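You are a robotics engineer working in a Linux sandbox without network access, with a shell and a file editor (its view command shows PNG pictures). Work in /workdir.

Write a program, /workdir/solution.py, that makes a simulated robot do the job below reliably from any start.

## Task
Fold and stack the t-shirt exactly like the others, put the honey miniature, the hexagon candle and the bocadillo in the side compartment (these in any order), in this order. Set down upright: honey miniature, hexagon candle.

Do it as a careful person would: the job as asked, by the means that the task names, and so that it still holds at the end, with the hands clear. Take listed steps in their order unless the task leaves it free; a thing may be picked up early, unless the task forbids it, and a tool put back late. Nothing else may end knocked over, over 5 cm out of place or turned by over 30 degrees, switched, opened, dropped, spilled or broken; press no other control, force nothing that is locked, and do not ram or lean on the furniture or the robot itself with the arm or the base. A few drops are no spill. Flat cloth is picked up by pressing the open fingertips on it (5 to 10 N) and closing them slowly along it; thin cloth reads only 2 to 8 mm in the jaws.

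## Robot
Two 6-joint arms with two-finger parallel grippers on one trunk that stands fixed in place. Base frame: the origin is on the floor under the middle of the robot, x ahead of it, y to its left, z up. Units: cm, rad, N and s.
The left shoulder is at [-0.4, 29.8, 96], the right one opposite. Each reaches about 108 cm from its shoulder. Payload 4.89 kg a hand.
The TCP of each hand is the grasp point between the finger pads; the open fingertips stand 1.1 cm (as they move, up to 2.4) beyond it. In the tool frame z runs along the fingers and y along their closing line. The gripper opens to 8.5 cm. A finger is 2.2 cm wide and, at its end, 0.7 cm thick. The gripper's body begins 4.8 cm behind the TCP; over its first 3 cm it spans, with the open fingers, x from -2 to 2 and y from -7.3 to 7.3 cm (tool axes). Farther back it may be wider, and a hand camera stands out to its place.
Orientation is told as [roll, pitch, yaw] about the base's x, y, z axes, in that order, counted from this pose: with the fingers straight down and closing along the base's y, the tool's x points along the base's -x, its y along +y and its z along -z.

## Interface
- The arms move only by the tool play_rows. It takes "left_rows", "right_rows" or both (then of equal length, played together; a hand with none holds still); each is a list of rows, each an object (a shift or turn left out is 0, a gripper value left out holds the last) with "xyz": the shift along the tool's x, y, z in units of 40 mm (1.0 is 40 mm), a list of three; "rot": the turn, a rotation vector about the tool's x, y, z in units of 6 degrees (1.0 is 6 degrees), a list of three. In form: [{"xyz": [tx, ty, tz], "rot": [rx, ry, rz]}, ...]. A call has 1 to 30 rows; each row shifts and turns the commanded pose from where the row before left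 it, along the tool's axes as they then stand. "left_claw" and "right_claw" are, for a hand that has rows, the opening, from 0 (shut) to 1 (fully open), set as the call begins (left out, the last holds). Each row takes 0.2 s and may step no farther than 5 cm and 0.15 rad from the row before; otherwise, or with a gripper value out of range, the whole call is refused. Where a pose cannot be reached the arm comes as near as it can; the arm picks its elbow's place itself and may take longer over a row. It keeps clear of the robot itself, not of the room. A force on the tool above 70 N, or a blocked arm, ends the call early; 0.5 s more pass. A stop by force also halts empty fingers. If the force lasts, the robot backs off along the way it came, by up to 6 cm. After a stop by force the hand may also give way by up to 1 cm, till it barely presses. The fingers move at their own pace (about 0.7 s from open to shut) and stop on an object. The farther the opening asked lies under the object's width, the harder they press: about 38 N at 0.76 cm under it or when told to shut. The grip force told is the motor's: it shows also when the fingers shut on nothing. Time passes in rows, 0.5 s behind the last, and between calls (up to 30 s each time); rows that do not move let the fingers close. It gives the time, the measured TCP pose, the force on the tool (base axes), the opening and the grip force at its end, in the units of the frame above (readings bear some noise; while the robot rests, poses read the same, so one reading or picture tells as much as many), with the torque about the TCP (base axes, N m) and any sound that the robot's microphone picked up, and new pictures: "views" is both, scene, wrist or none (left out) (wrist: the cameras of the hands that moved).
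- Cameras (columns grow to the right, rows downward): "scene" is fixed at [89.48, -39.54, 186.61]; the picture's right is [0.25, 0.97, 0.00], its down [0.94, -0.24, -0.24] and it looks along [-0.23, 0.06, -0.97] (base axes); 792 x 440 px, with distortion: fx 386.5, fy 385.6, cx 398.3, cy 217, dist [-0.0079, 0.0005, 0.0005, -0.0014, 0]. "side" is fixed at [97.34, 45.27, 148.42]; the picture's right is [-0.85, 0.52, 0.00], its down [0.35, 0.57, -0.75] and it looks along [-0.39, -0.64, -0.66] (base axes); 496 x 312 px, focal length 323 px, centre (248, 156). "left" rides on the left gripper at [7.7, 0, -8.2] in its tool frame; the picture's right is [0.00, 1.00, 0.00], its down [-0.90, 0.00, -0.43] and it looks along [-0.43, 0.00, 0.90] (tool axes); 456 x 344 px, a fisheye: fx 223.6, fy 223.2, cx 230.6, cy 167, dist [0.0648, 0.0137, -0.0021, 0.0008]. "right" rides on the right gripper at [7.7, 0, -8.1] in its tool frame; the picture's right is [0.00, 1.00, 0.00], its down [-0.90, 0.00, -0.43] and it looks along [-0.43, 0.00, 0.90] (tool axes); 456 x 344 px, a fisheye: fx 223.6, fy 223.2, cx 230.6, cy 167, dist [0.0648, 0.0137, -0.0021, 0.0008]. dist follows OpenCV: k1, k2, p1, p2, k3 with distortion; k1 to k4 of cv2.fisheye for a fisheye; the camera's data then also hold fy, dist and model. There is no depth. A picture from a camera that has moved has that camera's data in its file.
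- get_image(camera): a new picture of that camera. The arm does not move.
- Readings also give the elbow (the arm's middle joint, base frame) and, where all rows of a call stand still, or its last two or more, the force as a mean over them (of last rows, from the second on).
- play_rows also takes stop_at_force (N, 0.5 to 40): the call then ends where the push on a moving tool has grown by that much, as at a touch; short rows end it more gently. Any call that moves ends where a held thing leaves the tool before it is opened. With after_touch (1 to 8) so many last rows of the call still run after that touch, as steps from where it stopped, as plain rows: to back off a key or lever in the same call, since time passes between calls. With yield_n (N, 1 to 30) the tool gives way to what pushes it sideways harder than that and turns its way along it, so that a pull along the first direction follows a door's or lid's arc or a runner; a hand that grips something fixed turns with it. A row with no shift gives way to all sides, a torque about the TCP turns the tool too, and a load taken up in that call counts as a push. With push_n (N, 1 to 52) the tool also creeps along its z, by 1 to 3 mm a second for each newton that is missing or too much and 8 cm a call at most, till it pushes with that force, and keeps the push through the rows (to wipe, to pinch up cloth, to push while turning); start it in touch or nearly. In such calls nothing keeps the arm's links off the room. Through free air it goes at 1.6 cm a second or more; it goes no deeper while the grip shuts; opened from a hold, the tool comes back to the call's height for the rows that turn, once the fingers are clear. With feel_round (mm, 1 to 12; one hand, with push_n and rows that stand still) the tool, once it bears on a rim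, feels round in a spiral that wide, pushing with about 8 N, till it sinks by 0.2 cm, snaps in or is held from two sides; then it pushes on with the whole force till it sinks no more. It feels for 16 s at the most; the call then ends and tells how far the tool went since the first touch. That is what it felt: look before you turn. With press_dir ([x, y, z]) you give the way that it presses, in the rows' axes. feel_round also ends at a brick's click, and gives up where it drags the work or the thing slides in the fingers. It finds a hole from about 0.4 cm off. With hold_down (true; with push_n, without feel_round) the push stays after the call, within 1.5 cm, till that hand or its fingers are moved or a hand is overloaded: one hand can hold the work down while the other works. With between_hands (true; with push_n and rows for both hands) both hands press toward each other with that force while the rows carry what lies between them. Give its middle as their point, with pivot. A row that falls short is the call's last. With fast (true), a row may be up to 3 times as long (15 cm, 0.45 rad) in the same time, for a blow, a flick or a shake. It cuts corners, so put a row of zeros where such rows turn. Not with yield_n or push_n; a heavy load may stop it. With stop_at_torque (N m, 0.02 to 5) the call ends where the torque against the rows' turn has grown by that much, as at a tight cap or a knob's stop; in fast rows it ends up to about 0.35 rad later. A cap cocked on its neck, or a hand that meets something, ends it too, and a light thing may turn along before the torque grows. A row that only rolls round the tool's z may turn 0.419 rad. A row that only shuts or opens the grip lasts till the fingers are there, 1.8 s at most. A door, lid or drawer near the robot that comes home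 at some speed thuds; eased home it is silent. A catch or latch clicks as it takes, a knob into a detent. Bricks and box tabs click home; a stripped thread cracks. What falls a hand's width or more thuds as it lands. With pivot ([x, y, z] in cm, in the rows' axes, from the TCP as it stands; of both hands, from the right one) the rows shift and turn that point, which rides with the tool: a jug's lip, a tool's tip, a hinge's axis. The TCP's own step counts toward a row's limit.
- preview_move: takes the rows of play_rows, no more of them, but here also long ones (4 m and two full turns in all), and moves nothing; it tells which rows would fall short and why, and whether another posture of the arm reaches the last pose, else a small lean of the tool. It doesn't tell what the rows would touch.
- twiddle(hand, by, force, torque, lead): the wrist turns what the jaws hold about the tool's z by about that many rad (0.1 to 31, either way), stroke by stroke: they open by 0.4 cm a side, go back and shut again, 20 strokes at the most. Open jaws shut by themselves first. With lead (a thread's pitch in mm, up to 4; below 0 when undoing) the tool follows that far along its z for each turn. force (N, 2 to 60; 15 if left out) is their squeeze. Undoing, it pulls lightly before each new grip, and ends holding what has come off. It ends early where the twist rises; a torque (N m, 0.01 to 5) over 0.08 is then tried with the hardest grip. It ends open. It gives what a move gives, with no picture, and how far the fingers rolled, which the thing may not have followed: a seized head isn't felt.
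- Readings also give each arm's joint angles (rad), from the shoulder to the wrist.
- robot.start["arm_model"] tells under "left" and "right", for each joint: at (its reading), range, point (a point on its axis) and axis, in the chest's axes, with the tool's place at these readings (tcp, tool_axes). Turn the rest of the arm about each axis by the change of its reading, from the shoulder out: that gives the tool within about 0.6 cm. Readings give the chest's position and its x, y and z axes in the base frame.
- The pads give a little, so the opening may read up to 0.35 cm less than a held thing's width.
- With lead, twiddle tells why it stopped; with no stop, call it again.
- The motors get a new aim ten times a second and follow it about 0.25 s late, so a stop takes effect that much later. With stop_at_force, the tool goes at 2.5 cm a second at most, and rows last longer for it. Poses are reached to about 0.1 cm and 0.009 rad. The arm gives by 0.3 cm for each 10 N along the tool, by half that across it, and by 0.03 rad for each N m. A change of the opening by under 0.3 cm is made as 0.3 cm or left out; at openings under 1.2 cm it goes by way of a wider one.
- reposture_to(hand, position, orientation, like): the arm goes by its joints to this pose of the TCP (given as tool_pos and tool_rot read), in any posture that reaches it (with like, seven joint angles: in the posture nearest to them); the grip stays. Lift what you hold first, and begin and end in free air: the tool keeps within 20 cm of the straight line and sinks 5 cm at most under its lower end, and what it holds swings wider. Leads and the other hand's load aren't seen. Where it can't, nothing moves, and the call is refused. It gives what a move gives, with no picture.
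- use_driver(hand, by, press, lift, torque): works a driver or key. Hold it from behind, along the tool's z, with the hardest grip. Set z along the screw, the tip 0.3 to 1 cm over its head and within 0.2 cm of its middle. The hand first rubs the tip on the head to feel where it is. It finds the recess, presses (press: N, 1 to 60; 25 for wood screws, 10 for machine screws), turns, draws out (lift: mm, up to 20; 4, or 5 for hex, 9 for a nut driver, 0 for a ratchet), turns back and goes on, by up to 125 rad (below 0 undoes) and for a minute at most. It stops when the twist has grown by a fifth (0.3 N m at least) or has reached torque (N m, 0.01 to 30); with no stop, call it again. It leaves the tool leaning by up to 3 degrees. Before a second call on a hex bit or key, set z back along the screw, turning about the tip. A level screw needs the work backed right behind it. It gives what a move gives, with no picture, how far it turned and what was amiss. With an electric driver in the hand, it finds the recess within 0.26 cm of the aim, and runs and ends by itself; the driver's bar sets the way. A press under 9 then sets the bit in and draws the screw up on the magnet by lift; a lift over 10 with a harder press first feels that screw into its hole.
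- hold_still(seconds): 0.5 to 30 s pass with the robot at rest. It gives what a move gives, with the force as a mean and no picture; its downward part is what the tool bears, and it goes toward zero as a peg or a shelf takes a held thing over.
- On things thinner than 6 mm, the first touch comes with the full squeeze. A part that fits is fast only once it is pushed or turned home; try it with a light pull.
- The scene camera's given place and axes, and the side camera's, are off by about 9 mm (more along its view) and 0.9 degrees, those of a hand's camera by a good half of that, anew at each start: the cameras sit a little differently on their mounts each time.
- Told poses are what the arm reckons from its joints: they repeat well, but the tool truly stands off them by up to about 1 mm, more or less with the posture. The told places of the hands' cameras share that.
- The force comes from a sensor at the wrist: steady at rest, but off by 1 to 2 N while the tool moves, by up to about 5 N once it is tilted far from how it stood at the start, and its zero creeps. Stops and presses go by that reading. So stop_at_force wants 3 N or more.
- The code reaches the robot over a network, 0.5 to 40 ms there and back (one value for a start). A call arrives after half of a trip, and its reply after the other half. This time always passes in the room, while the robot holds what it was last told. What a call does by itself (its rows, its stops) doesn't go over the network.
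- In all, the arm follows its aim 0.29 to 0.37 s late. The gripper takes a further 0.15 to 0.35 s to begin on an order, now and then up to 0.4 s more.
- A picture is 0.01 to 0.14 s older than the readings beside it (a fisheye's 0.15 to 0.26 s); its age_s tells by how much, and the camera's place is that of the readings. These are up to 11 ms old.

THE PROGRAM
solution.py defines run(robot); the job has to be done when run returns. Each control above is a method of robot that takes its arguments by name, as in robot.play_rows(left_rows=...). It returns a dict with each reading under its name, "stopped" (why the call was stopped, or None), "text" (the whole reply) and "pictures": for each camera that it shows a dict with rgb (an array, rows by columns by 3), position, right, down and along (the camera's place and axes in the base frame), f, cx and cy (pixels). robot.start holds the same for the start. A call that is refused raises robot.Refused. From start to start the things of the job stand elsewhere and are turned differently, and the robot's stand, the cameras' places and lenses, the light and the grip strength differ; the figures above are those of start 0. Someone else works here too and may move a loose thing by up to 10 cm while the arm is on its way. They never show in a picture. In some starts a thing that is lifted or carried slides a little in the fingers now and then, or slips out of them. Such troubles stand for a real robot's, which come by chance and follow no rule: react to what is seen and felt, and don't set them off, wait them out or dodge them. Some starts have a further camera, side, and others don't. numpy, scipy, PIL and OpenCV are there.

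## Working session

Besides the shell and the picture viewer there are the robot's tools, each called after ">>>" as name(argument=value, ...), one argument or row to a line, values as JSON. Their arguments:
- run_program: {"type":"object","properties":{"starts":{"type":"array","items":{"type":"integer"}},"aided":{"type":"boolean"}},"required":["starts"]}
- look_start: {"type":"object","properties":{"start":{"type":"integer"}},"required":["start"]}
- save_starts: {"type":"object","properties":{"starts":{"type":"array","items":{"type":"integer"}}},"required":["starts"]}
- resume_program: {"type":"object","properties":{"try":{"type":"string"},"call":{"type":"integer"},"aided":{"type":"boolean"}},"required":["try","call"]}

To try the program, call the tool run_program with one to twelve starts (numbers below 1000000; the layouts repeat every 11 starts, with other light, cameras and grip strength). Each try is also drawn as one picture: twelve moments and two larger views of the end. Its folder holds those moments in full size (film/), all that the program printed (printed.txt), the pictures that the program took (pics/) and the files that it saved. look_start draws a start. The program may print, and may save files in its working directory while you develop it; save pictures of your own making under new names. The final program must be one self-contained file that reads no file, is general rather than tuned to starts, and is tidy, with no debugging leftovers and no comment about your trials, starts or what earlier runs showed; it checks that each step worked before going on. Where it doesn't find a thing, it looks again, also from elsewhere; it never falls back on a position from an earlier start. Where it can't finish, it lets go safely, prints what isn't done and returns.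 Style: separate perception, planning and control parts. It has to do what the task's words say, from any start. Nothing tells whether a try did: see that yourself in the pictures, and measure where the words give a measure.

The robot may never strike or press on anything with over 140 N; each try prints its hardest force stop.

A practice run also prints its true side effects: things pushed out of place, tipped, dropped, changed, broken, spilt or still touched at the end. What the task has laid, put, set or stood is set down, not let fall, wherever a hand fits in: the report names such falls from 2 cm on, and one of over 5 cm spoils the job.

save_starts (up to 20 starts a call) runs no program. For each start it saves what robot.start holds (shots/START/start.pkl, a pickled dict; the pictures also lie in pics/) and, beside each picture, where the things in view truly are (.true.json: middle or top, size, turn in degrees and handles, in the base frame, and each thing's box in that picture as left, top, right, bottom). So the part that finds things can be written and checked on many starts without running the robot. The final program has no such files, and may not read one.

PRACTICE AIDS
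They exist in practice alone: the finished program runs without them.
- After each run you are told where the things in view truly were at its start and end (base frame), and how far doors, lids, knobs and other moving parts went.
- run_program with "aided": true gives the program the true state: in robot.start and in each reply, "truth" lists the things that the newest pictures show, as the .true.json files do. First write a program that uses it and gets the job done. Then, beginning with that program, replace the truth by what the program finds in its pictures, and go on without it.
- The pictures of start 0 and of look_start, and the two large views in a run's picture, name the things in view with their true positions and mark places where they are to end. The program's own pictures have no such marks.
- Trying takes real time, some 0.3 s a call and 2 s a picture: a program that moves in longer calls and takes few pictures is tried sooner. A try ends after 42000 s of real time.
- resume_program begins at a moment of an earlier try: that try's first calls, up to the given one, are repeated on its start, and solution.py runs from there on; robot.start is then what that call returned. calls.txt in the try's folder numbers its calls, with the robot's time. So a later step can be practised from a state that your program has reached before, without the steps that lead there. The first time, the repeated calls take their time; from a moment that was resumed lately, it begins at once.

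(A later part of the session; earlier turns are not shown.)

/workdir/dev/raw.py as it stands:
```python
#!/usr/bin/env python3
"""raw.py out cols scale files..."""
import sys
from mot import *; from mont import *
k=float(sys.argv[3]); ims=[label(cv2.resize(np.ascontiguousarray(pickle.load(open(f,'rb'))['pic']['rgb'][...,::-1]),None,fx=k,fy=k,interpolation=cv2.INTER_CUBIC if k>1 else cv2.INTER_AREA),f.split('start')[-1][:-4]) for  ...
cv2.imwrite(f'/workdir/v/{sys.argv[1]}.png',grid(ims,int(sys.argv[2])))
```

>>> run_program(
  starts=[0,1,3,4,5,6,7,8,9,10,14,20],
  aided=true,
)

```text
start 0: the program ran to its end; ended at 97 s after 73 calls; force stops 0; side effects: none; picture: runs/011_start0/film.png
truly, at the start (base frame, cm): yellow t-shirt middle [86.6, -64.5, 77.7], its own corners (two of the hem, then the upper outer ends) [[89.2, -62.2, 74.7], [85.8, -63.0, 74.6], [76.7, -61.2, 74.6], [94.3, -71.0, 75.0]], the middle of its top edge [84.5, -68.8, 74.7], 20% lying open; honey miniature middle [53.6, -21.0, 78.1], turned -67.0 degrees; side compartment top [58.3, 8.3, 75.1], turned 142.0 degrees; hexagon candle middle [56.5, -27.7, 77.8], turned -67.0 degrees; bocadillo middle [59.6, -34.9, 76.6], turned -67.0 degrees; folded yellow t-shirt middle [72.1, -2.6, 78.2], turned 142.0 degrees; gift hamper middle [68.3, 0.4, 76.3], turned 142.0 degrees; folded yellow t-shirt middle [72.2, -3.3, 76.1], turned 141.0 degrees; gift board middle [56.7, -28.1, 74.9], turned -67.0 degrees
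truly, at the end (base frame, cm): yellow t-shirt middle [72.6, -2.1, 81.0], its own corners (two of the hem, then the upper outer ends) [[66.0, -7.0, 79.4], [65.9, -6.0, 81.0], [73.8, -6.1, 80.9], [70.4, -4.2, 79.3]], the middle of its top edge [66.5, -10.3, 79.8], 25% lying open; honey miniature middle [53.6, -21.0, 78.1], turned -67.0 degrees; side compartment top [58.2, 8.3, 75.1], turned 142.0 degrees; hexagon candle middle [56.5, -27.7, 77.8], turned -67.0 degrees; bocadillo middle [59.6, -34.9, 76.6], turned -67.0 degrees; gift hamper middle [68.3, 0.4, 76.3], turned 142.0 degrees; folded yellow t-shirt middle [72.1, -2.6, 78.2], turned 142.0 degrees; folded yellow t-shirt middle [72.2, -3.3, 76.1], turned 141.0 degrees; gift board middle [56.7, -28.1, 74.9], turned -67.0 degrees

start 1: the program ran to its end; ended at 97 s after 65 calls; force stops 0; side effects: farm tee on the floor; picture: runs/011_start1/film.png
truly, at the start (base frame, cm): yellow t-shirt middle [95.2, -68.1, 77.7], its own corners (two of the hem, then the upper outer ends) [[97.3, -65.3, 74.7], [94.1, -66.7, 74.6], [84.8, -66.6, 74.6], [103.9, -73.1, 75.0]], the middle of its top edge [93.8, -72.6, 74.7], 19% lying open; honey miniature middle [57.5, -40.2, 78.1], turned 137.0 degrees; side compartment top [54.6, 1.3, 75.1], turned 120.0 degrees; hexagon candle middle [52.1, -35.3, 77.8], turned 137.0 degrees; bocadillo middle [46.3, -29.9, 76.6], turned 137.0 degrees; folded yellow t-shirt middle [63.5, -13.9, 78.2], turned 121.0 degrees; gift hamper middle [61.1, -9.7, 76.3], turned 120.0 degrees; folded yellow t-shirt middle [63.2, -13.7, 76.1], turned 120.0 degrees; gift board middle [51.8, -34.9, 74.9], turned 137.0 degrees
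truly, at the end (base frame, cm): yellow t-shirt middle [29.8, 16.4, 2.1], its own corners (two of the hem, then the upper outer ends) [[42.5, 27.1, 0.2], [41.1, 16.5, 0.2], [38.2, 7.9, 6.2], [21.6, 23.2, 1.3]], the middle of its top edge [33.0, 22.0, 1.9], 28% lying open; honey miniature middle [57.5, -40.2, 78.1], turned 137.0 degrees; side compartment top [54.6, 1.3, 75.1], turned 120.0 degrees; hexagon candle middle [52.1, -35.3, 77.8], turned 137.0 degrees; bocadillo middle [46.3, -29.9, 76.6], turned 137.0 degrees; gift hamper middle [61.1, -9.7, 76.3], turned 120.0 degrees

start 3: the program ran to its end; ended at 106 s after 72 calls; force stops 0; side effects: none; picture: runs/011_start3/film.png
truly, at the start (base frame, cm): yellow t-shirt middle [82.4, -68.8, 77.7], its own corners (two of the hem, then the upper outer ends) [[85.0, -66.4, 74.7], [81.6, -67.3, 74.6], [72.4, -65.7, 74.6], [90.3, -75.2, 75.0]], the middle of its top edge [80.4, -73.1, 74.7], 19% lying open; honey miniature middle [43.4, -29.7, 78.1], turned -45.0 degrees; side compartment top [46.5, 2.8, 75.1], turned 146.0 degrees; hexagon candle middle [48.6, -34.9, 77.8], turned -45.0 degrees; bocadillo middle [54.2, -40.4, 76.6], turned -45.0 degrees; folded yellow t-shirt middle [61.0, -7.1, 78.2], turned 146.0 degrees; gift hamper middle [57.0, -4.4, 76.3], turned 146.0 degrees; folded yellow t-shirt middle [61.2, -7.8, 76.1], turned 145.0 degrees; gift board middle [49.0, -35.2, 74.9], turned -45.0 degrees
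truly, at the end (base frame, cm): yellow t-shirt middle [61.1, -6.4, 81.1], its own corners (two of the hem, then the upper outer ends) [[54.7, -11.5, 79.4], [55.0, -12.6, 79.7], [62.8, -9.0, 81.5], [59.4, -9.2, 79.3]], the middle of its top edge [55.3, -14.7, 79.8], 27% lying open; honey miniature middle [43.4, -29.7, 78.1], turned -45.0 degrees; side compartment top [46.4, 2.9, 75.1], turned 146.0 degrees; hexagon candle middle [48.6, -34.9, 77.8], turned -45.0 degrees; bocadillo middle [54.2, -40.4, 76.6], turned -45.0 degrees; gift hamper middle [57.0, -4.4, 76.3], turned 146.0 degrees; folded yellow t-shirt middle [61.0, -7.1, 78.2], turned 146.0 degrees; folded yellow t-shirt middle [61.2, -7.8, 76.1], turned 145.0 degrees

start 4: the program ran to its end; ended at 114 s after 79 calls; force stops 0; side effects: none; picture: runs/011_start4/film.png
truly, at the start (base frame, cm): yellow t-shirt middle [89.9, -82.7, 77.7], its own corners (two of the hem, then the upper outer ends) [[92.7, -80.4, 74.7], [89.2, -81.1, 74.6], [80.2, -78.8, 74.6], [97.3, -89.6, 75.0]], the middle of its top edge [87.6, -86.8, 74.7], 19% lying open; honey miniature middle [51.3, -40.7, 78.1], turned 156.0 degrees; side compartment top [44.4, -5.0, 75.1], turned 142.0 degrees; hexagon candle middle [44.6, -37.7, 77.8], turned 156.0 degrees; bocadillo middle [37.4, -34.5, 76.6], turned 156.0 degrees; folded yellow t-shirt middle [58.4, -15.7, 78.2], turned 143.0 degrees; gift hamper middle [54.5, -12.8, 76.3], turned 142.0 degrees; folded yellow t-shirt middle [58.5, -16.5, 76.1], turned 142.0 degrees; gift board middle [44.1, -37.5, 74.9], turned 156.0 degrees
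truly, at the end (base frame, cm): yellow t-shirt middle [57.6, -17.3, 80.8], its own corners (two of the hem, then the upper outer ends) [[54.3, -27.6, 78.1], [50.8, -21.4, 79.4], [62.2, -19.4, 81.8], [53.6, -18.7, 79.4]], the middle of its top edge [51.4, -23.2, 80.7], 27% lying open; honey miniature middle [51.3, -40.7, 78.1], turned 156.0 degrees; side compartment top [44.4, -5.0, 75.1], turned 142.0 degrees; hexagon candle middle [44.6, -37.7, 77.8], turned 156.0 degrees; bocadillo middle [37.4, -34.5, 76.6], turned 156.0 degrees; gift hamper middle [54.5, -12.8, 76.3], turned 142.0 degrees; folded yellow t-shirt middle [58.4, -15.7, 78.2], turned 142.0 degrees; folded yellow t-shirt middle [58.5, -16.5, 76.1], turned 142.0 degrees; gift board middle [44.1, -37.5, 74.9], turned 156.0 degrees

start 5: the program ran to its end; ended at 110 s after 79 calls; force stops 0; side effects: none; picture: runs/011_start5/film.png
truly, at the start (base frame, cm): yellow t-shirt middle [91.8, -69.5, 77.7], its own corners (two of the hem, then the upper outer ends) [[94.5, -67.2, 74.7], [91.0, -67.9, 74.6], [82.0, -65.8, 74.6], [99.3, -76.2, 75.0]], the middle of its top edge [89.6, -73.7, 74.7], 19% lying open; honey miniature middle [49.8, -36.1, 78.1], turned 140.0 degrees; side compartment top [47.2, -3.6, 75.1], turned 150.0 degrees; hexagon candle middle [44.2, -31.5, 77.8], turned 140.0 degrees; bocadillo middle [38.1, -26.4, 76.6], turned 140.0 degrees; folded yellow t-shirt middle [62.5, -12.3, 78.2], turned 150.0 degrees; gift hamper middle [58.3, -10.0, 76.3], turned 150.0 degrees; folded yellow t-shirt middle [62.6, -12.9, 76.1], turned 150.0 degrees; gift board middle [43.8, -31.2, 74.9], turned 140.0 degrees
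truly, at the end (base frame, cm): yellow t-shirt middle [62.7, -11.6, 80.7], its own corners (two of the hem, then the upper outer ends) [[58.1, -20.8, 79.4], [55.1, -15.7, 79.4], [64.8, -14.4, 80.2], [60.0, -13.2, 79.3]], the middle of its top edge [57.7, -20.7, 80.2], 27% lying open; honey miniature middle [49.8, -36.1, 78.1], turned 140.0 degrees; side compartment top [47.2, -3.6, 75.1], turned 150.0 degrees; hexagon candle middle [44.2, -31.5, 77.8], turned 140.0 degrees; bocadillo middle [38.1, -26.4, 76.6], turned 140.0 degrees; gift hamper middle [58.3, -10.0, 76.3], turned 150.0 degrees; folded yellow t-shirt middle [62.5, -12.3, 78.2], turned 150.0 degrees; folded yellow t-shirt middle [62.5, -12.9, 76.1], turned 150.0 degrees; gift board middle [43.8, -31.2, 74.9], turned 140.0 degrees

start 6: the program ran to its end; ended at 113 s after 86 calls; force stops 0; side effects: none; picture: runs/011_start6/film.png
truly, at the start (base frame, cm): yellow t-shirt middle [95.2, -59.1, 77.7], its own corners (two of the hem, then the upper outer ends) [[98.2, -57.3, 74.7], [94.7, -57.5, 74.6], [86.1, -54.0, 74.6], [101.6, -67.0, 75.0]], the middle of its top edge [92.4, -62.9, 74.7], 19% lying open; honey miniature middle [54.6, -25.8, 78.1], turned 144.0 degrees; side compartment top [54.7, 8.9, 75.1], turned 125.0 degrees; hexagon candle middle [48.7, -21.5, 77.8], turned 144.0 degrees; bocadillo middle [42.4, -16.8, 76.6], turned 144.0 degrees; folded yellow t-shirt middle [64.8, -5.5, 78.2], turned 125.0 degrees; gift hamper middle [62.0, -1.6, 76.3], turned 125.0 degrees; folded yellow t-shirt middle [64.2, -5.2, 76.1], turned 124.0 degrees; gift board middle [48.3, -21.2, 74.9], turned 144.0 degrees
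truly, at the end (base frame, cm): yellow t-shirt middle [64.9, -5.8, 81.0], its own corners (two of the hem, then the upper outer ends) [[57.3, -15.3, 79.3], [53.5, -7.6, 79.4], [68.2, -8.7, 81.8], [62.3, -5.8, 79.3]], the middle of its top edge [56.3, -10.0, 82.3], 27% lying open; honey miniature middle [54.6, -25.8, 78.1], turned 144.0 degrees; side compartment top [54.7, 8.9, 75.1], turned 125.0 degrees; hexagon candle middle [48.7, -21.5, 77.8], turned 144.0 degrees; bocadillo middle [42.4, -16.8, 76.6], turned 144.0 degrees; gift hamper middle [62.0, -1.6, 76.3], turned 125.0 degrees; folded yellow t-shirt middle [64.8, -5.5, 78.2], turned 125.0 degrees; folded yellow t-shirt middle [64.2, -5.2, 76.1], turned 124.0 degrees; gift board middle [48.3, -21.2, 74.9], turned 144.0 degrees

start 7: the program ran to its end; ended at 104 s after 74 calls; force stops 0; side effects: none; picture: runs/011_start7/film.png
truly, at the start (base frame, cm): yellow t-shirt middle [91.1, -76.5, 77.7], its own corners (two of the hem, then the upper outer ends) [[93.5, -74.0, 74.7], [90.2, -75.1, 74.6], [81.0, -74.0, 74.6], [99.3, -82.4, 75.0]], the middle of its top edge [89.4, -81.0, 74.7], 19% lying open; honey miniature middle [43.2, -30.6, 78.1], turned -46.0 degrees; side compartment top [60.2, -2.5, 75.1], turned 113.0 degrees; hexagon candle middle [48.3, -35.8, 77.8], turned -46.0 degrees; bocadillo middle [53.8, -41.4, 76.6], turned -46.0 degrees; gift hamper middle [65.2, -14.4, 76.3], turned 113.0 degrees; folded yellow t-shirt middle [67.1, -18.8, 78.2], turned 113.0 degrees; folded yellow t-shirt middle [67.1, -19.0, 76.1], turned 112.0 degrees; gift board middle [48.6, -36.2, 74.9], turned -46.0 degrees
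truly, at the end (base frame, cm): yellow t-shirt middle [70.5, -16.7, 80.7], its own corners (two of the hem, then the upper outer ends) [[69.9, -10.8, 79.4], [81.4, -16.3, 74.7], [68.1, -22.4, 79.8], [64.9, -19.0, 80.0]], the middle of its top edge [57.9, -23.2, 79.7], 30% lying open; honey miniature middle [43.2, -30.6, 78.1], turned -46.0 degrees; side compartment top [60.3, -2.6, 75.1], turned 113.0 degrees; hexagon candle middle [48.3, -35.8, 77.8], turned -46.0 degrees; bocadillo middle [53.8, -41.4, 76.6], turned -46.0 degrees; gift hamper middle [65.2, -14.4, 76.3], turned 113.0 degrees; folded yellow t-shirt middle [67.1, -18.9, 78.2], turned 113.0 degrees; folded yellow t-shirt middle [67.1, -19.0, 76.1], turned 112.0 degrees; gift board middle [48.6, -36.2, 74.9], turned -46.0 degrees

start 8: the program ran to its end; ended at 99 s after 75 calls; force stops 0; side effects: none; picture: runs/011_start8/film.png
truly, at the start (base frame, cm): yellow t-shirt middle [88.8, -81.0, 77.7], its own corners (two of the hem, then the upper outer ends) [[89.8, -77.6, 74.7], [87.3, -80.1, 74.6], [78.6, -83.3, 74.6], [98.8, -82.4, 75.0]], the middle of its top edge [89.3, -85.7, 74.7], 19% lying open; honey miniature middle [38.6, -35.8, 78.1], turned 117.0 degrees; side compartment top [56.9, -7.0, 75.1], turned 124.0 degrees; hexagon candle middle [35.3, -29.3, 77.8], turned 117.0 degrees; bocadillo middle [31.7, -22.3, 76.6], turned 117.0 degrees; gift hamper middle [64.0, -17.7, 76.3], turned 124.0 degrees; folded yellow t-shirt middle [66.7, -21.7, 78.2], turned 124.0 degrees; folded yellow t-shirt middle [66.1, -21.4, 76.1], turned 123.0 degrees; gift board middle [35.1, -28.9, 74.9], turned 117.0 degrees
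truly, at the end (base frame, cm): yellow t-shirt middle [70.1, -20.1, 81.2], its own corners (two of the hem, then the upper outer ends) [[69.7, -12.4, 79.7], [79.7, -17.7, 79.3], [67.8, -25.8, 81.0], [66.2, -22.2, 79.3]], the middle of its top edge [58.7, -28.7, 79.4], 29% lying open; honey miniature middle [38.6, -35.8, 78.1], turned 117.0 degrees; side compartment top [56.9, -7.0, 75.1], turned 124.0 degrees; hexagon candle middle [35.3, -29.3, 77.8], turned 117.0 degrees; bocadillo middle [31.7, -22.3, 76.6], turned 117.0 degrees; gift hamper middle [64.0, -17.7, 76.3], turned 124.0 degrees; folded yellow t-shirt middle [66.7, -21.7, 78.2], turned 124.0 degrees; folded yellow t-shirt middle [66.1, -21.4, 76.1], turned 123.0 degrees; gift board middle [35.1, -28.9, 74.9], turned 117.0 degrees

start 9: the program ran to its end; ended at 98 s after 73 calls; force stops 0; side effects: none; picture: runs/011_start9/film.png
truly, at the start (base frame, cm): yellow t-shirt middle [86.4, -62.8, 77.7], its own corners (two of the hem, then the upper outer ends) [[89.0, -60.5, 74.7], [85.6, -61.2, 74.6], [76.5, -59.2, 74.6], [93.9, -69.5, 75.0]], the middle of its top edge [84.2, -67.0, 74.7], 20% lying open; honey miniature middle [59.5, -38.9, 78.1], turned 135.0 degrees; side compartment top [52.8, -1.6, 75.1], turned 141.0 degrees; hexagon candle middle [54.3, -33.8, 77.8], turned 135.0 degrees; bocadillo middle [48.7, -28.2, 76.6], turned 135.0 degrees; folded yellow t-shirt middle [66.5, -12.7, 78.2], turned 141.0 degrees; gift hamper middle [62.7, -9.7, 76.3], turned 141.0 degrees; folded yellow t-shirt middle [66.5, -13.4, 76.1], turned 140.0 degrees; gift board middle [54.0, -33.4, 74.9], turned 135.0 degrees
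truly, at the end (base frame, cm): yellow t-shirt middle [66.4, -13.5, 81.3], its own corners (two of the hem, then the upper outer ends) [[58.4, -18.5, 79.4], [62.7, -20.5, 81.0], [69.1, -15.8, 82.8], [65.5, -16.1, 79.3]], the middle of its top edge [61.4, -20.9, 81.5], 25% lying open; honey miniature middle [59.5, -38.9, 78.1], turned 135.0 degrees; side compartment top [52.8, -1.6, 75.1], turned 141.0 degrees; hexagon candle middle [54.3, -33.8, 77.8], turned 135.0 degrees; bocadillo middle [48.7, -28.2, 76.6], turned 135.0 degrees; gift hamper middle [62.7, -9.7, 76.3], turned 141.0 degrees; folded yellow t-shirt middle [66.5, -12.7, 78.2], turned 141.0 degrees; folded yellow t-shirt middle [66.5, -13.3, 76.1], turned 140.0 degrees; gift board middle [54.0, -33.4, 74.9], turned 135.0 degrees

start 10: the program ran to its end; ended at 47 s after 30 calls; force stops 0; side effects: none; picture: runs/011_start10/film.png
truly, at the start (base frame, cm): yellow t-shirt middle [96.4, -67.9, 77.7], its own corners (two of the hem, then the upper outer ends) [[99.4, -66.0, 74.7], [95.9, -66.2, 74.6], [87.3, -62.8, 74.6], [102.9, -75.6, 75.0]], the middle of its top edge [93.6, -71.7, 74.7], 20% lying open; honey miniature middle [45.2, -28.2, 78.1], turned -14.0 degrees; side compartment top [66.3, 3.9, 75.1], turned 129.0 degrees; hexagon candle middle [52.3, -29.9, 77.8], turned -14.0 degrees; bocadillo middle [60.0, -31.8, 76.6], turned -14.0 degrees; gift board middle [52.8, -30.1, 74.9], turned -14.0 degrees; gift hamper middle [74.3, -6.2, 76.3], turned 129.0 degrees; folded yellow t-shirt middle [77.4, -9.9, 78.2], turned 129.0 degrees; folded yellow t-shirt middle [76.8, -9.7, 76.1], turned 128.0 degrees
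truly, at the end (base frame, cm): yellow t-shirt middle [72.5, 9.2, 76.8], its own corners (two of the hem, then the upper outer ends) [[72.4, 20.2, 74.7], [96.1, 7.8, 75.8], [85.4, 24.3, 75.1], [48.8, 0.2, 78.2]], the middle of its top edge [62.2, 17.1, 74.7], 52% lying open; honey miniature middle [45.2, -28.2, 78.1], turned -14.0 degrees; side compartment top [66.3, 3.9, 75.1], turned 129.0 degrees; hexagon candle middle [52.3, -29.9, 77.8], turned -14.0 degrees; bocadillo middle [60.0, -31.8, 76.6], turned -14.0 degrees

start 14: the program ran to its end; ended at 97 s after 76 calls; force stops 0; side effects: none; picture: runs/011_start14/film.png
truly, at the start (base frame, cm): yellow t-shirt middle [82.4, -68.8, 77.7], its own corners (two of the hem, then the upper outer ends) [[85.0, -66.4, 74.7], [81.6, -67.3, 74.6], [72.4, -65.7, 74.6], [90.3, -75.2, 75.0]], the middle of its top edge [80.4, -73.1, 74.7], 19% lying open; honey miniature middle [43.4, -29.7, 78.1], turned -45.0 degrees; side compartment top [46.5, 2.8, 75.1], turned 146.0 degrees; hexagon candle middle [48.6, -34.9, 77.8], turned -45.0 degrees; bocadillo middle [54.2, -40.4, 76.6], turned -45.0 degrees; folded yellow t-shirt middle [61.0, -7.1, 78.2], turned 146.0 degrees; folded yellow t-shirt middle [61.2, -7.8, 76.1], turned 145.0 degrees; gift hamper middle [57.0, -4.4, 76.3], turned 146.0 degrees; gift board middle [49.0, -35.2, 74.9], turned -45.0 degrees
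truly, at the end (base frame, cm): yellow t-shirt middle [61.4, -7.4, 80.8], its own corners (two of the hem, then the upper outer ends) [[55.2, -17.2, 79.1], [57.1, -16.3, 80.3], [62.6, -9.9, 81.3], [61.5, -7.9, 79.3]], the middle of its top edge [56.4, -17.1, 80.8], 27% lying open; honey miniature middle [43.4, -29.7, 78.1], turned -45.0 degrees; side compartment top [46.4, 2.8, 75.1], turned 146.0 degrees; hexagon candle middle [48.6, -34.9, 77.8], turned -45.0 degrees; bocadillo middle [54.2, -40.4, 76.6], turned -45.0 degrees; gift hamper middle [57.0, -4.4, 76.3], turned 146.0 degrees; folded yellow t-shirt middle [61.0, -7.1, 78.2], turned 146.0 degrees; folded yellow t-shirt middle [61.2, -7.8, 76.1], turned 145.0 degrees

start 20: the program ran to its end; ended at 98 s after 75 calls; force stops 0; side effects: none; picture: runs/011_start20/film.png
truly, at the start (base frame, cm): yellow t-shirt middle [86.3, -62.8, 77.7], its own corners (two of the hem, then the upper outer ends) [[89.0, -60.5, 74.7], [85.6, -61.2, 74.6], [76.5, -59.2, 74.6], [93.9, -69.5, 75.0]], the middle of its top edge [84.1, -67.0, 74.7], 20% lying open; honey miniature middle [59.5, -38.9, 78.1], turned 135.0 degrees; side compartment top [52.8, -1.6, 75.1], turned 141.0 degrees; hexagon candle middle [54.3, -33.8, 77.8], turned 135.0 degrees; bocadillo middle [48.7, -28.3, 76.6], turned 135.0 degrees; folded yellow t-shirt middle [66.5, -12.7, 78.2], turned 141.0 degrees; gift hamper middle [62.7, -9.7, 76.3], turned 141.0 degrees; folded yellow t-shirt middle [66.5, -13.4, 76.1], turned 140.0 degrees; gift board middle [53.9, -33.5, 74.9], turned 135.0 degrees
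truly, at the end (base frame, cm): yellow t-shirt middle [81.3, -25.4, 77.2], its own corners (two of the hem, then the upper outer ends) [[89.5, -22.8, 74.7], [78.2, -16.6, 76.3], [83.9, -34.5, 74.6], [83.3, -34.0, 77.5]], the middle of its top edge [81.6, -27.6, 76.7], 23% lying open; honey miniature middle [59.5, -38.9, 78.1], turned 135.0 degrees; side compartment top [52.8, -1.6, 75.1], turned 141.0 degrees; hexagon candle middle [54.3, -33.8, 77.8], turned 135.0 degrees; bocadillo middle [48.7, -28.3, 76.6], turned 135.0 degrees; folded yellow t-shirt middle [66.6, -12.7, 78.2], turned 141.0 degrees; folded yellow t-shirt middle [66.6, -13.4, 76.1], turned 140.0 degrees; gift hamper middle [62.8, -9.7, 76.3], turned 141.0 degrees; gift board middle [53.9, -33.5, 74.9], turned 135.0 degrees
```

```bash
cd /workdir/dev; COLS=2 BOX='(-32,20,2,42)' python sheet.py 011 a 7.5 'half|done' 0 3 4 5 6 7 8 9 14 20; COLS=4 BOX='(-32,32,-2,54)' python sheet.py 011 b 5.5 'laid' 0 1 3 4 5 6 7 8 9 10 14 20; cd ../runs; for s in 0 1 3 4 5 6 7 8 9 10 14 20; do echo == $s; grep -E "air grasp|shut|collar|STOP|!!" 011_start$s/log.txt | sed -E 's/ F\[[^]]*\]//g; s/[LR]\[[^]]*\]//g; s/\[[0-9.]*s r[0-9]*\]//; s/ +/ /g' | cut -c1-110 | tr '\n' ';'; echo; done
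```

```text
== 0
#8 shut z103.99 w8.53 z74.70 w0.24 ;#15 air grasp z91.40 w0.16 z139.97 w0.24 ;collar 0.25 [ 0.4 43.1] -0.08 free [ 0.4 43.1] hem0 [ 9. 28.8];#33 shut z74.81 w0.24 z74.67 w0.24 ;#52 shut z79.94 w0.49 z79.95 w0.65 ;
== 1
#8 shut z104.04 w8.51 z75.11 w0.29 ;#15 air grasp z90.53 w0.0 z139.99 w0.29 ;#22 air grasp z90.37 w0.0 z139.96 w0.29 ;#29 air grasp z90.24 w0.0 z139.92 w0.29 ;collar 2.47 [-12.5 44.5] -0.27 free [ 2.5 41.5] hem0 [ 7. 50.2];#51 shut z74.57 w0.0 z74.07 w0.0 ;#57 shut z74.57 w0.0 z74.40 w0.0 ;#63 shut z74.58 w0.0 z74.51 w0.0 ;STOP shoulders;
== 3
#8 shut z104.03 w8.52 z74.73 w0.28 ;#15 air grasp z91.74 w0.2 z139.94 w0.24 ;collar 0.26 [ 0.9 39.4] -0.11 free [ 0.6 39.5] hem0 [ 9. 32.7];#31 shut z74.83 w0.28 z74.75 w0.24 ;#51 shut z79.86 w0.48 z80.03 w0.44 ;
== 4
#8 shut z103.97 w8.51 z75.05 w0.27 ;#15 air grasp z90.76 w0.23 z140.01 w0.27 ;collar 0.18 [ 0. 42.] -0.02 free [-0.3 41.9] hem0 [ 9.3 29.8];#34 shut z75.05 w0.23 z74.64 w0.19 ;#53 shut z79.89 w0.0 z80.27 w0.72 ;#57 shut z80.03 w0.27 z80.27 w0.72 ;
== 5
#8 shut z104.06 w8.51 z75.05 w0.34 ;#15 air grasp z90.72 w0.0 z140.02 w0.3 ;#22 air grasp z90.60 w0.19 z140.01 w0.3 ;collar 0.41 [ 1.1 41.4] -0.02 free [ 0.6 41.4] hem0 [ 9.3 28.4];#39 shut z74.78 w0.19 z74.69 w0.19 ;#59 shut z79.94 w0.68 z79.93 w0.65 ;
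== 6
#8 shut z104.00 w8.52 z74.92 w0.24 ;#15 air grasp z92.07 w0.0 z139.91 w0.24 ;#22 air grasp z92.10 w0.0 z139.96 w0.24 ;#29 air grasp z91.98 w0.16 z139.90 w0.24 ;collar 0.21 [-0.9 45.9] -0.02 free [-0.9 45.9] hem0 [ 8.6 22.1];#46 shut z74.82 w0.24 z74.70 w0.2 ;#65 shut z79.81 w0.32 z79.98 w0.52 ;
== 7
#8 shut z103.98 w8.53 z75.15 w0.27 ;#15 air grasp z90.50 w0.21 z139.94 w0.27 ;collar 0.26 [-2.9 35.2] -0.28 free [-2.9 35.3] hem0 [11.3 38.8];#31 shut z74.91 w0.4 z74.74 w0.36 ;#52 shut z79.85 w0.36 z79.93 w0.44 ;
== 8
#8 shut z103.96 w8.51 z75.16 w0.36 ;#15 air grasp z90.57 w0.32 z139.97 w0.32 ;collar 0.19 [ 0.3 43.3] 0.01 free [ 0.3 43.3] hem0 [ 9. 28.2];#31 shut z74.85 w0.0 z74.73 w0.21 ;#35 shut z74.82 w0.32 z74.73 w0.21 ;#54 shut z79.82 w0.44 z79.95 w0.29 ;
== 9
#8 shut z103.99 w8.51 z74.76 w0.25 ;#15 air grasp z91.20 w0.17 z139.93 w0.25 ;collar 0.2 [ 1.4 40.4] -0.11 free [ 1.4 40.4] hem0 [ 9. 32.5];#32 shut z74.93 w0.25 z74.77 w0.2 ;#52 shut z79.58 w0.25 z80.00 w0.67 ;
== 10
#8 shut z104.04 w8.53 z75.11 w0.24 ;#15 air grasp z91.47 w0.2 z140.02 w0.24 ;collar 0.26 [ 0.6 33.4] -0.15 free [ 0.1 33.3] hem0 [10.2 39. ];STOP hamper;
== 14
#8 shut z103.98 w8.53 z74.71 w0.24 ;#15 air grasp z91.37 w0.31 z139.98 w0.24 ;collar 0.17 [-2.8 43.7] 0.01 free [-2.8 43.7] hem0 [11.8 33.3];#34 shut z75.02 w0.2 z74.78 w0.2 ;#55 shut z79.54 w0.24 z79.97 w0.48 ;
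== 20
#8 shut z104.01 w8.53 z74.76 w0.24 ;#15 air grasp z91.68 w0.15 z140.05 w0.24 ;collar 0.5 [ 1. 37.] -0.11 free [ 2.5 36.4] hem0 [11.3 39.1];#32 shut z74.74 w0.13 z74.71 w0.0 ;#36 shut z74.74 w0.13 z74.89 w0.2 ; !! stopped in row 4 (left hand): the held thing left the tool; the commanded pose is now the measured one;#60 shut z78.96 w0.0 z78.97 w0.0 ; !! stopped in row 1 (left hand): the held thing left the tool; the commanded pose is now the measured one;#66 shut z79.13 w0.0 z79.18 w0.0 ; !! stopped in row 1 (right hand): the held thing left the tool; the commanded pose is now the measured one;#73 shut z79.02 w0.0 z79.05 w0.0 ;STOP line;
```

View /workdir/v/a.png

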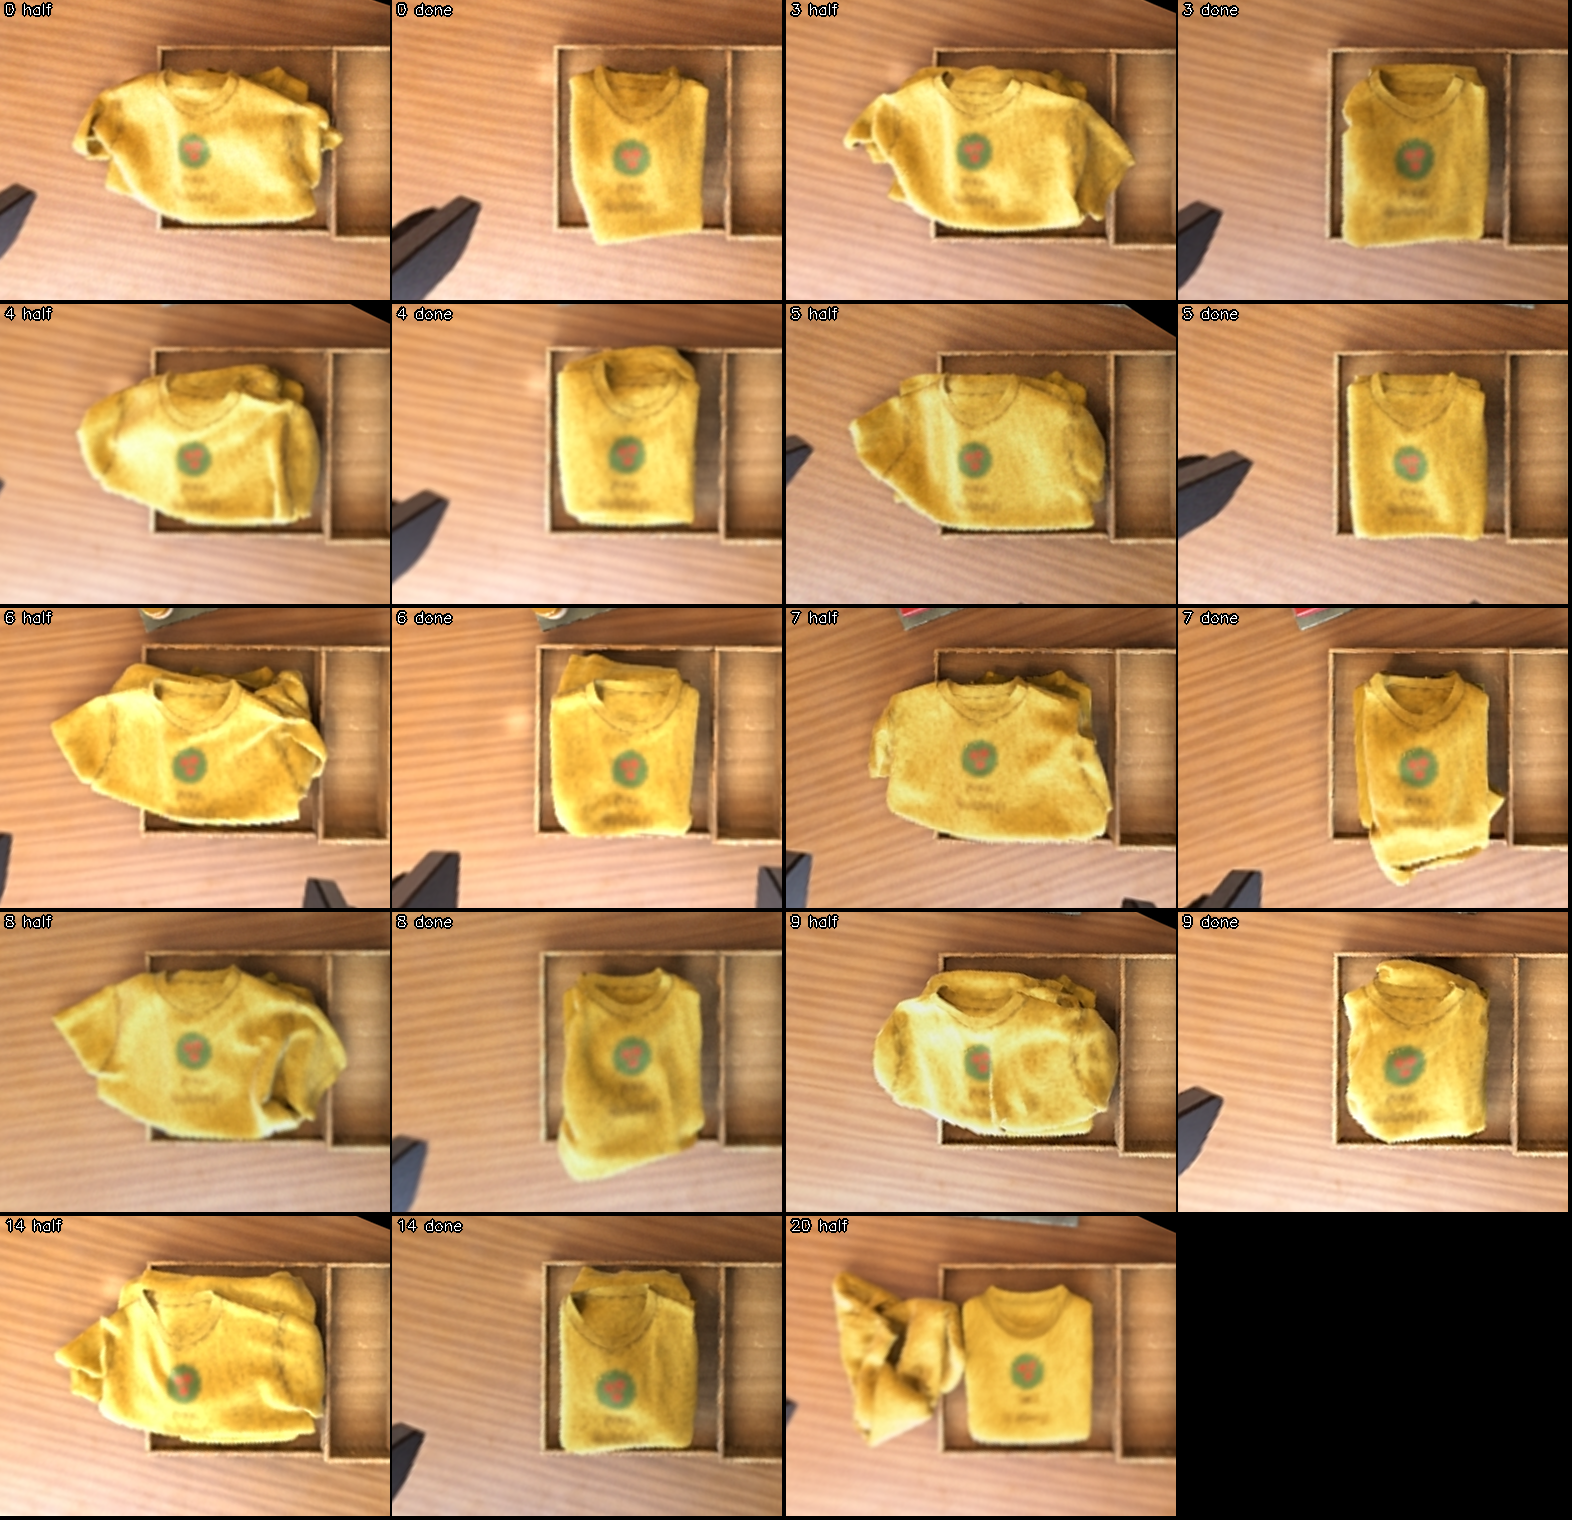

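View /workdir/v/b.png

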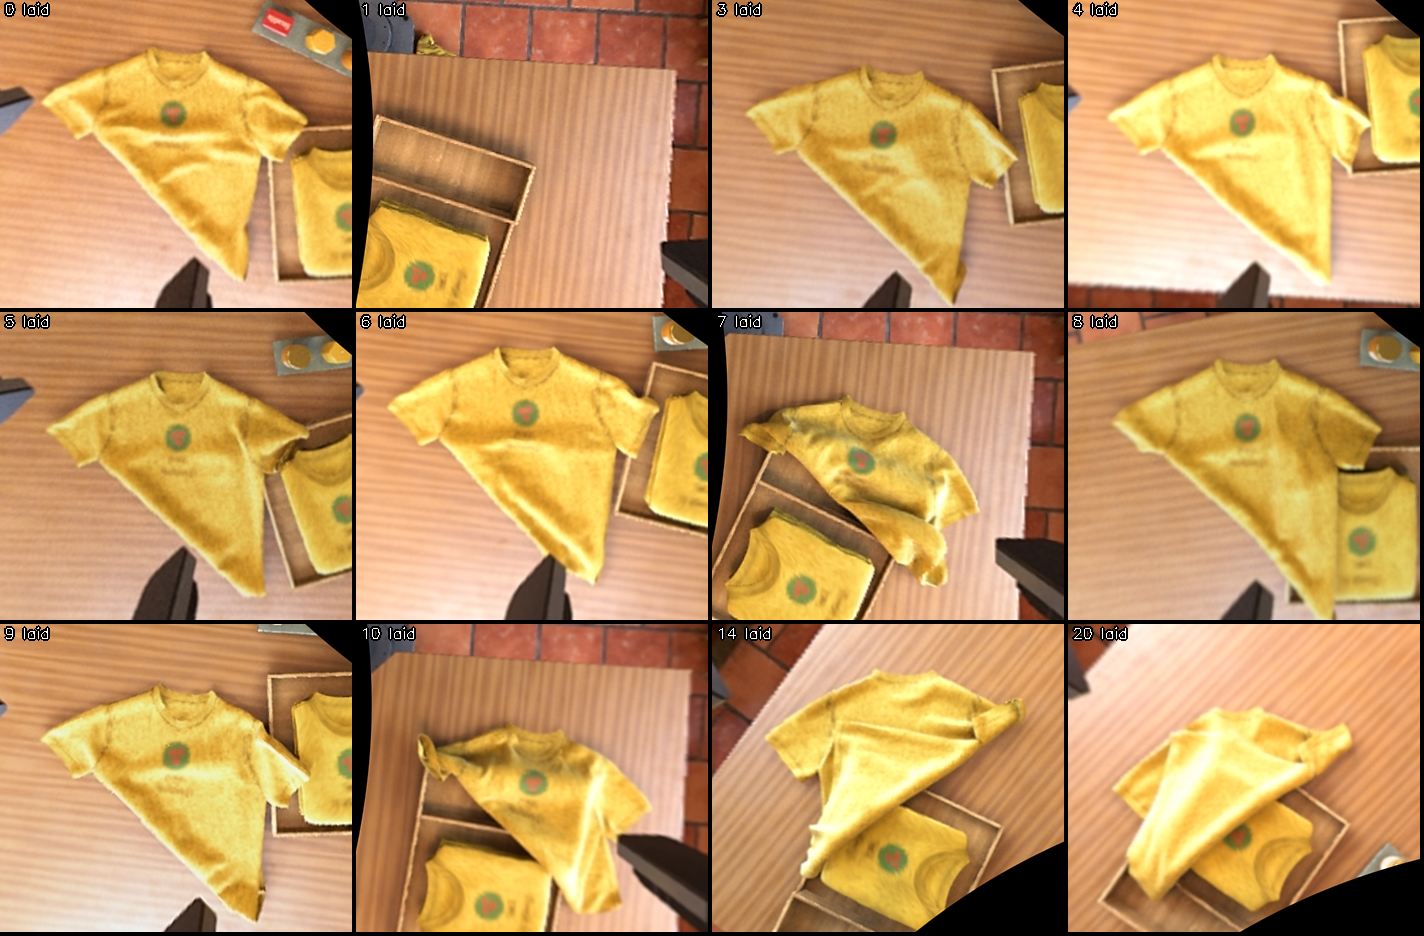

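```bash
cd /workdir/runs; for s in 0 3 4 5 6 7 8 9 14; do echo == $s; grep -E "== (sh|u|half|a|done)|stretch" 011_start$s/log.txt | awk '/stretch/{last=$2" "$3; next} {print $0, last; last=""}' | sed -E 's/ +/ /g; s/\[ /[/g' | cut -c1-150; done; cd ../dev; python raw.py a 5 0.85 $(for s in 0 3 4 5 6 7 8 9 14; do ls ../runs/011_start$s/*oblique*.pkl; done)
```

```text
== 0
 == sh [-18.7 6.9 4. ] [5.9 3.6 5.1] [15.1 7.1 35.7] [-23.4 5.4 33.6] [-7.8 11.6 44.2] top 46.4 29.0 1.22
 == u [-17.1 6.8 -4.5] [6.7 3.1 0.6] [15.3 -14.3 12.2] [-23.6 -15.5 9.3] [-7.9 -8.9 18.3] top 20.7 
 == half [-17. 7.3 -4.5] [6.7 3.1 0.6] [12.7 2.3 -0.5] [-24. -1.4 -1.4] [-7.1 9.8 1.6] top 2.9 
 == a [8.6 7.1 7.1] [5.8 5.8 27.9] [10.2 1.9 21.5] [0.3 2.2 0.8] [3.7 10. 24.2] top 34.6 16.2 3.12
 == done [2.1 7.2 0.2] [2.8 6.5 1.8] [-3.5 1.7 1.7] [0.4 2.3 0.1] [-0.3 9.5 0.6] top 4.4 
== 3
 == sh [-18.3 7.2 4.7] [7.1 5.4 4.9] [11.7 5.1 33.2] [-24.5 5.7 33.6] [-6.4 11.1 45.5] top 47.0 27.0 1.12
 == u [-17.4 6.8 -4. ] [6.9 5.5 0.2] [13.4 -15.1 9.3] [-23.8 -15.2 9.2] [-6.3 -9.2 20.1] top 21.7 
 == half [-17.3 7. -3.8] [6.9 5.5 0.2] [15.1 -1. -2.1] [-26. -0.1 -3.5] [-6.2 9.6 1.1] top 4.1 
 == a [10.6 6.6 8.4] [5.9 8.4 25.8] [9.4 0.7 20.7] [-0. 2.5 0.9] [5.2 9.7 24.6] top 34.3 16.2 2.36
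 == done [2.8 7.2 0.2] [1.9 7.9 0.5] [-2.6 0.6 2.3] [0.2 2.6 0.1] [0.5 9.5 0.6] top 5.8 
== 4
 == sh [-18.4 8.4 3.2] [2. 6. 3.8] [10.5 13.6 32.2] [-21.4 15.1 31.5] [-6.4 10.3 45.4] top 47.0 23.0 1.61
 == u [-16.4 8.1 -4.5] [2.7 5.3 0.5] [11. -6.5 8.7] [-20.5 -4.8 7.8] [-6.2 -10.4 20.1] top 21.6 
 == half [-16.4 8.1 -4.5] [2.7 5.4 0.4] [9.2 -1.2 -1.9] [-21.1 4.9 -3.8] [-5. 8.6 0.8] top 3.7 
 == a [4.7 12.2 9. ] [6.8 10. 27.3] [7.6 0.4 20.1] [2. 4.9 1.2] [3.7 10.3 26.6] top 34.7 17.0 2.72
 == done [-3.9 12. -1.1] [2.6 9.1 0.2] [-5.3 0.7 2.6] [2. 5.3 0.2] [1.1 10.2 1.5] top 4.1 
== 5
 == sh [-19.1 8.7 4.1] [6.2 5. 4.1] [12.1 9.8 31.8] [-30.4 10.5 35.8] [-6.7 10.8 45.7] top 47.1 30.0 1.64
 == u [-18.4 7.1 -4.5] [7.3 5.1 0.3] [13.2 -12.7 7.5] [-26.7 -16.1 10.8] [-6.7 -9.9 20.6] top 21.9 
 == half [-18.4 7.6 -4.5] [7.3 5.2 0.4] [10.1 -2.1 -4. ] [-25.8 3.7 -4.4] [-6.8 9.4 0.8] top 2.6 
 == a [6. 9.7 8.8] [6. 8. 28.8] [8.4 0.3 21.1] [1.6 1.8 1. ] [4.1 9.9 25.5] top 34.9 15.4 2.17
 == done [-0.4 9.6 0.2] [4.7 6.6 0.2] [-3. 0.7 1. ] [1.7 2. 0.1] [-0. 9.7 1. ] top 3.8 
== 6
 == sh [-17.1 8. 2.3] [7.3 10.6 3.2] [13.2 7. 31.4] [-25.3 14.4 32.7] [-6.2 10.3 44.5] top 45.7 27.0 1.37
 == u [-15.5 8.3 -4.5] [7.1 10.2 0.1] [11.9 -16.3 7.6] [-27.7 -6.2 10.1] [-6.2 -9.8 19.3] top 20.5 
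 == half [-15.6 8.4 -4.5] [7.2 10.3 0.1] [12.3 -4.1 -1.2] [-25. 1.9 -4.2] [-5.2 8.9 1.9] top 3.7 
 == a [8.7 10.1 11.5] [7.2 11.5 29.7] [10.1 -0.4 20.9] [1.5 1.9 2.3] [3.7 9.4 27. ] top 35.0 16.2 2.64
 == done [-3.7 11.8 0.1] [4.8 10.5 0.2] [-4.6 -0.9 2.6] [1.2 2.2 0.1] [1.2 9.5 3.1] top 5.1 
== 7
 == sh [-18.7 6.5 5.9] [7.8 3. 5.9] [9.6 11.4 32.4] [-21.7 11.1 32.3] [-6.6 13.1 42.6] top 44.4 25.0 1.29
 == u [-16.9 5.2 -3.6] [7.9 2.1 0.8] [9.5 -10.6 7.6] [-22.2 -9.5 8. ] [-6.5 -7.9 17.1] top 19.4 
 == half [-16.7 5.2 -3.5] [7.8 2.7 0.9] [9.7 -3.9 -0.2] [-21.5 2.8 -4.3] [-6.5 9.1 1.4] top 3.8 
 == a [6.2 -5.8 0.2] [2.7 -13.6 12. ] [8.2 0.7 20. ] [1. 1.6 1.6] [4.6 10.3 24.5] top 34.1 17.0 2.43
 == done [6.3 -5.7 0.2] [-3.3 -14.1 -4.5] [-3.7 0.5 0.6] [0.7 2.1 0.8] [-0.5 10.2 0.5] top 4.9 
== 8
 == sh [-17.7 8.8 3.3] [10.9 6.8 5.5] [11.3 6.1 32.9] [-27.6 8. 33.4] [-6.2 11. 45.4] top 47.0 27.0 1.05
 == u [-15.7 9.5 -4.5] [10.2 7.1 -2. ] [9.6 -16.2 8.9] [-23.9 -15.8 8.9] [-6.1 -8.9 19. ] top 20.5 
 == half [-15.8 9.3 -4.5] [10.2 7.1 -2.2] [14.9 -0.8 -2.2] [-26. 5.6 -4. ] [-5.7 11.3 0. ] top 5.0 
 == a [6.7 -5.3 3.2] [7.5 -14. 14.2] [8.9 0.9 20.7] [-0.2 0.6 1.1] [5.7 10.2 23.1] top 34.8 16.2 1.07
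 == done [6. -7.7 0.5] [-4. -13. 0.1] [-4. 1.4 1.8] [-0.1 0.7 0.1] [-1.3 10.5 0.2] top 6.2 
== 9
 == sh [-15.1 5.5 3.6] [4.8 3.8 4.6] [14.9 8.3 34.4] [-19.7 12.5 29.3] [-7. 11.2 44.1] top 45.7 25.0 1.22
 == u [-14.9 7.4 -4.5] [5.5 3.9 0.2] [12.9 -16.6 10.3] [-20.9 -7.8 4.9] [-6.9 -9.8 19.2] top 20.8 
 == half [-14.9 7.4 -4.5] [5.5 3.9 0.2] [10.1 1.1 -4. ] [-21.8 -1.6 -4.6] [-6.3 8. 1.3] top 3.4 
 == a [7.2 9.3 8.2] [5.4 7.5 23.4] [9.6 0.6 21.4] [-1.5 3.3 0.8] [4.4 9.3 24.6] top 34.5 16.2 1.55
 == done [2.6 9.6 0.2] [-2. 8.5 1.8] [-4. 0.8 3.6] [-1.4 3.3 0.1] [-1.2 9.6 2.3] top 5.9 
== 14
 == sh [-17.4 10.8 3.2] [10.7 12.2 3.6] [14.9 13. 33.4] [-25.9 6.4 32.8] [-6.3 8.4 44.8] top 46.0 29.0 2.39
 == u [-15.5 9.1 -4.5] [8.4 11.3 -3.8] [16.6 -11.5 9.7] [-24.2 -15.4 8.3] [-6.3 -13.7 19.4] top 20.7 
 == half [-15.5 9.3 -4.5] [8.3 11.3 -3.9] [10.3 0.5 -4. ] [-26.6 0.4 -3.4] [-7.8 9.7 1. ] top 2.7 
 == a [7.5 10.7 9.8] [6. 10.1 22.7] [9.8 1.2 21.8] [-1. 0.3 0.8] [2.3 9.6 23.3] top 34.5 16.2 1.36
 == done [-0.8 11.6 -0.1] [-1.9 9.8 1.1] [-2.9 1.4 2.1] [-0.9 0.4 0.1] [-1.8 10.9 1.6] top 4.3 
```

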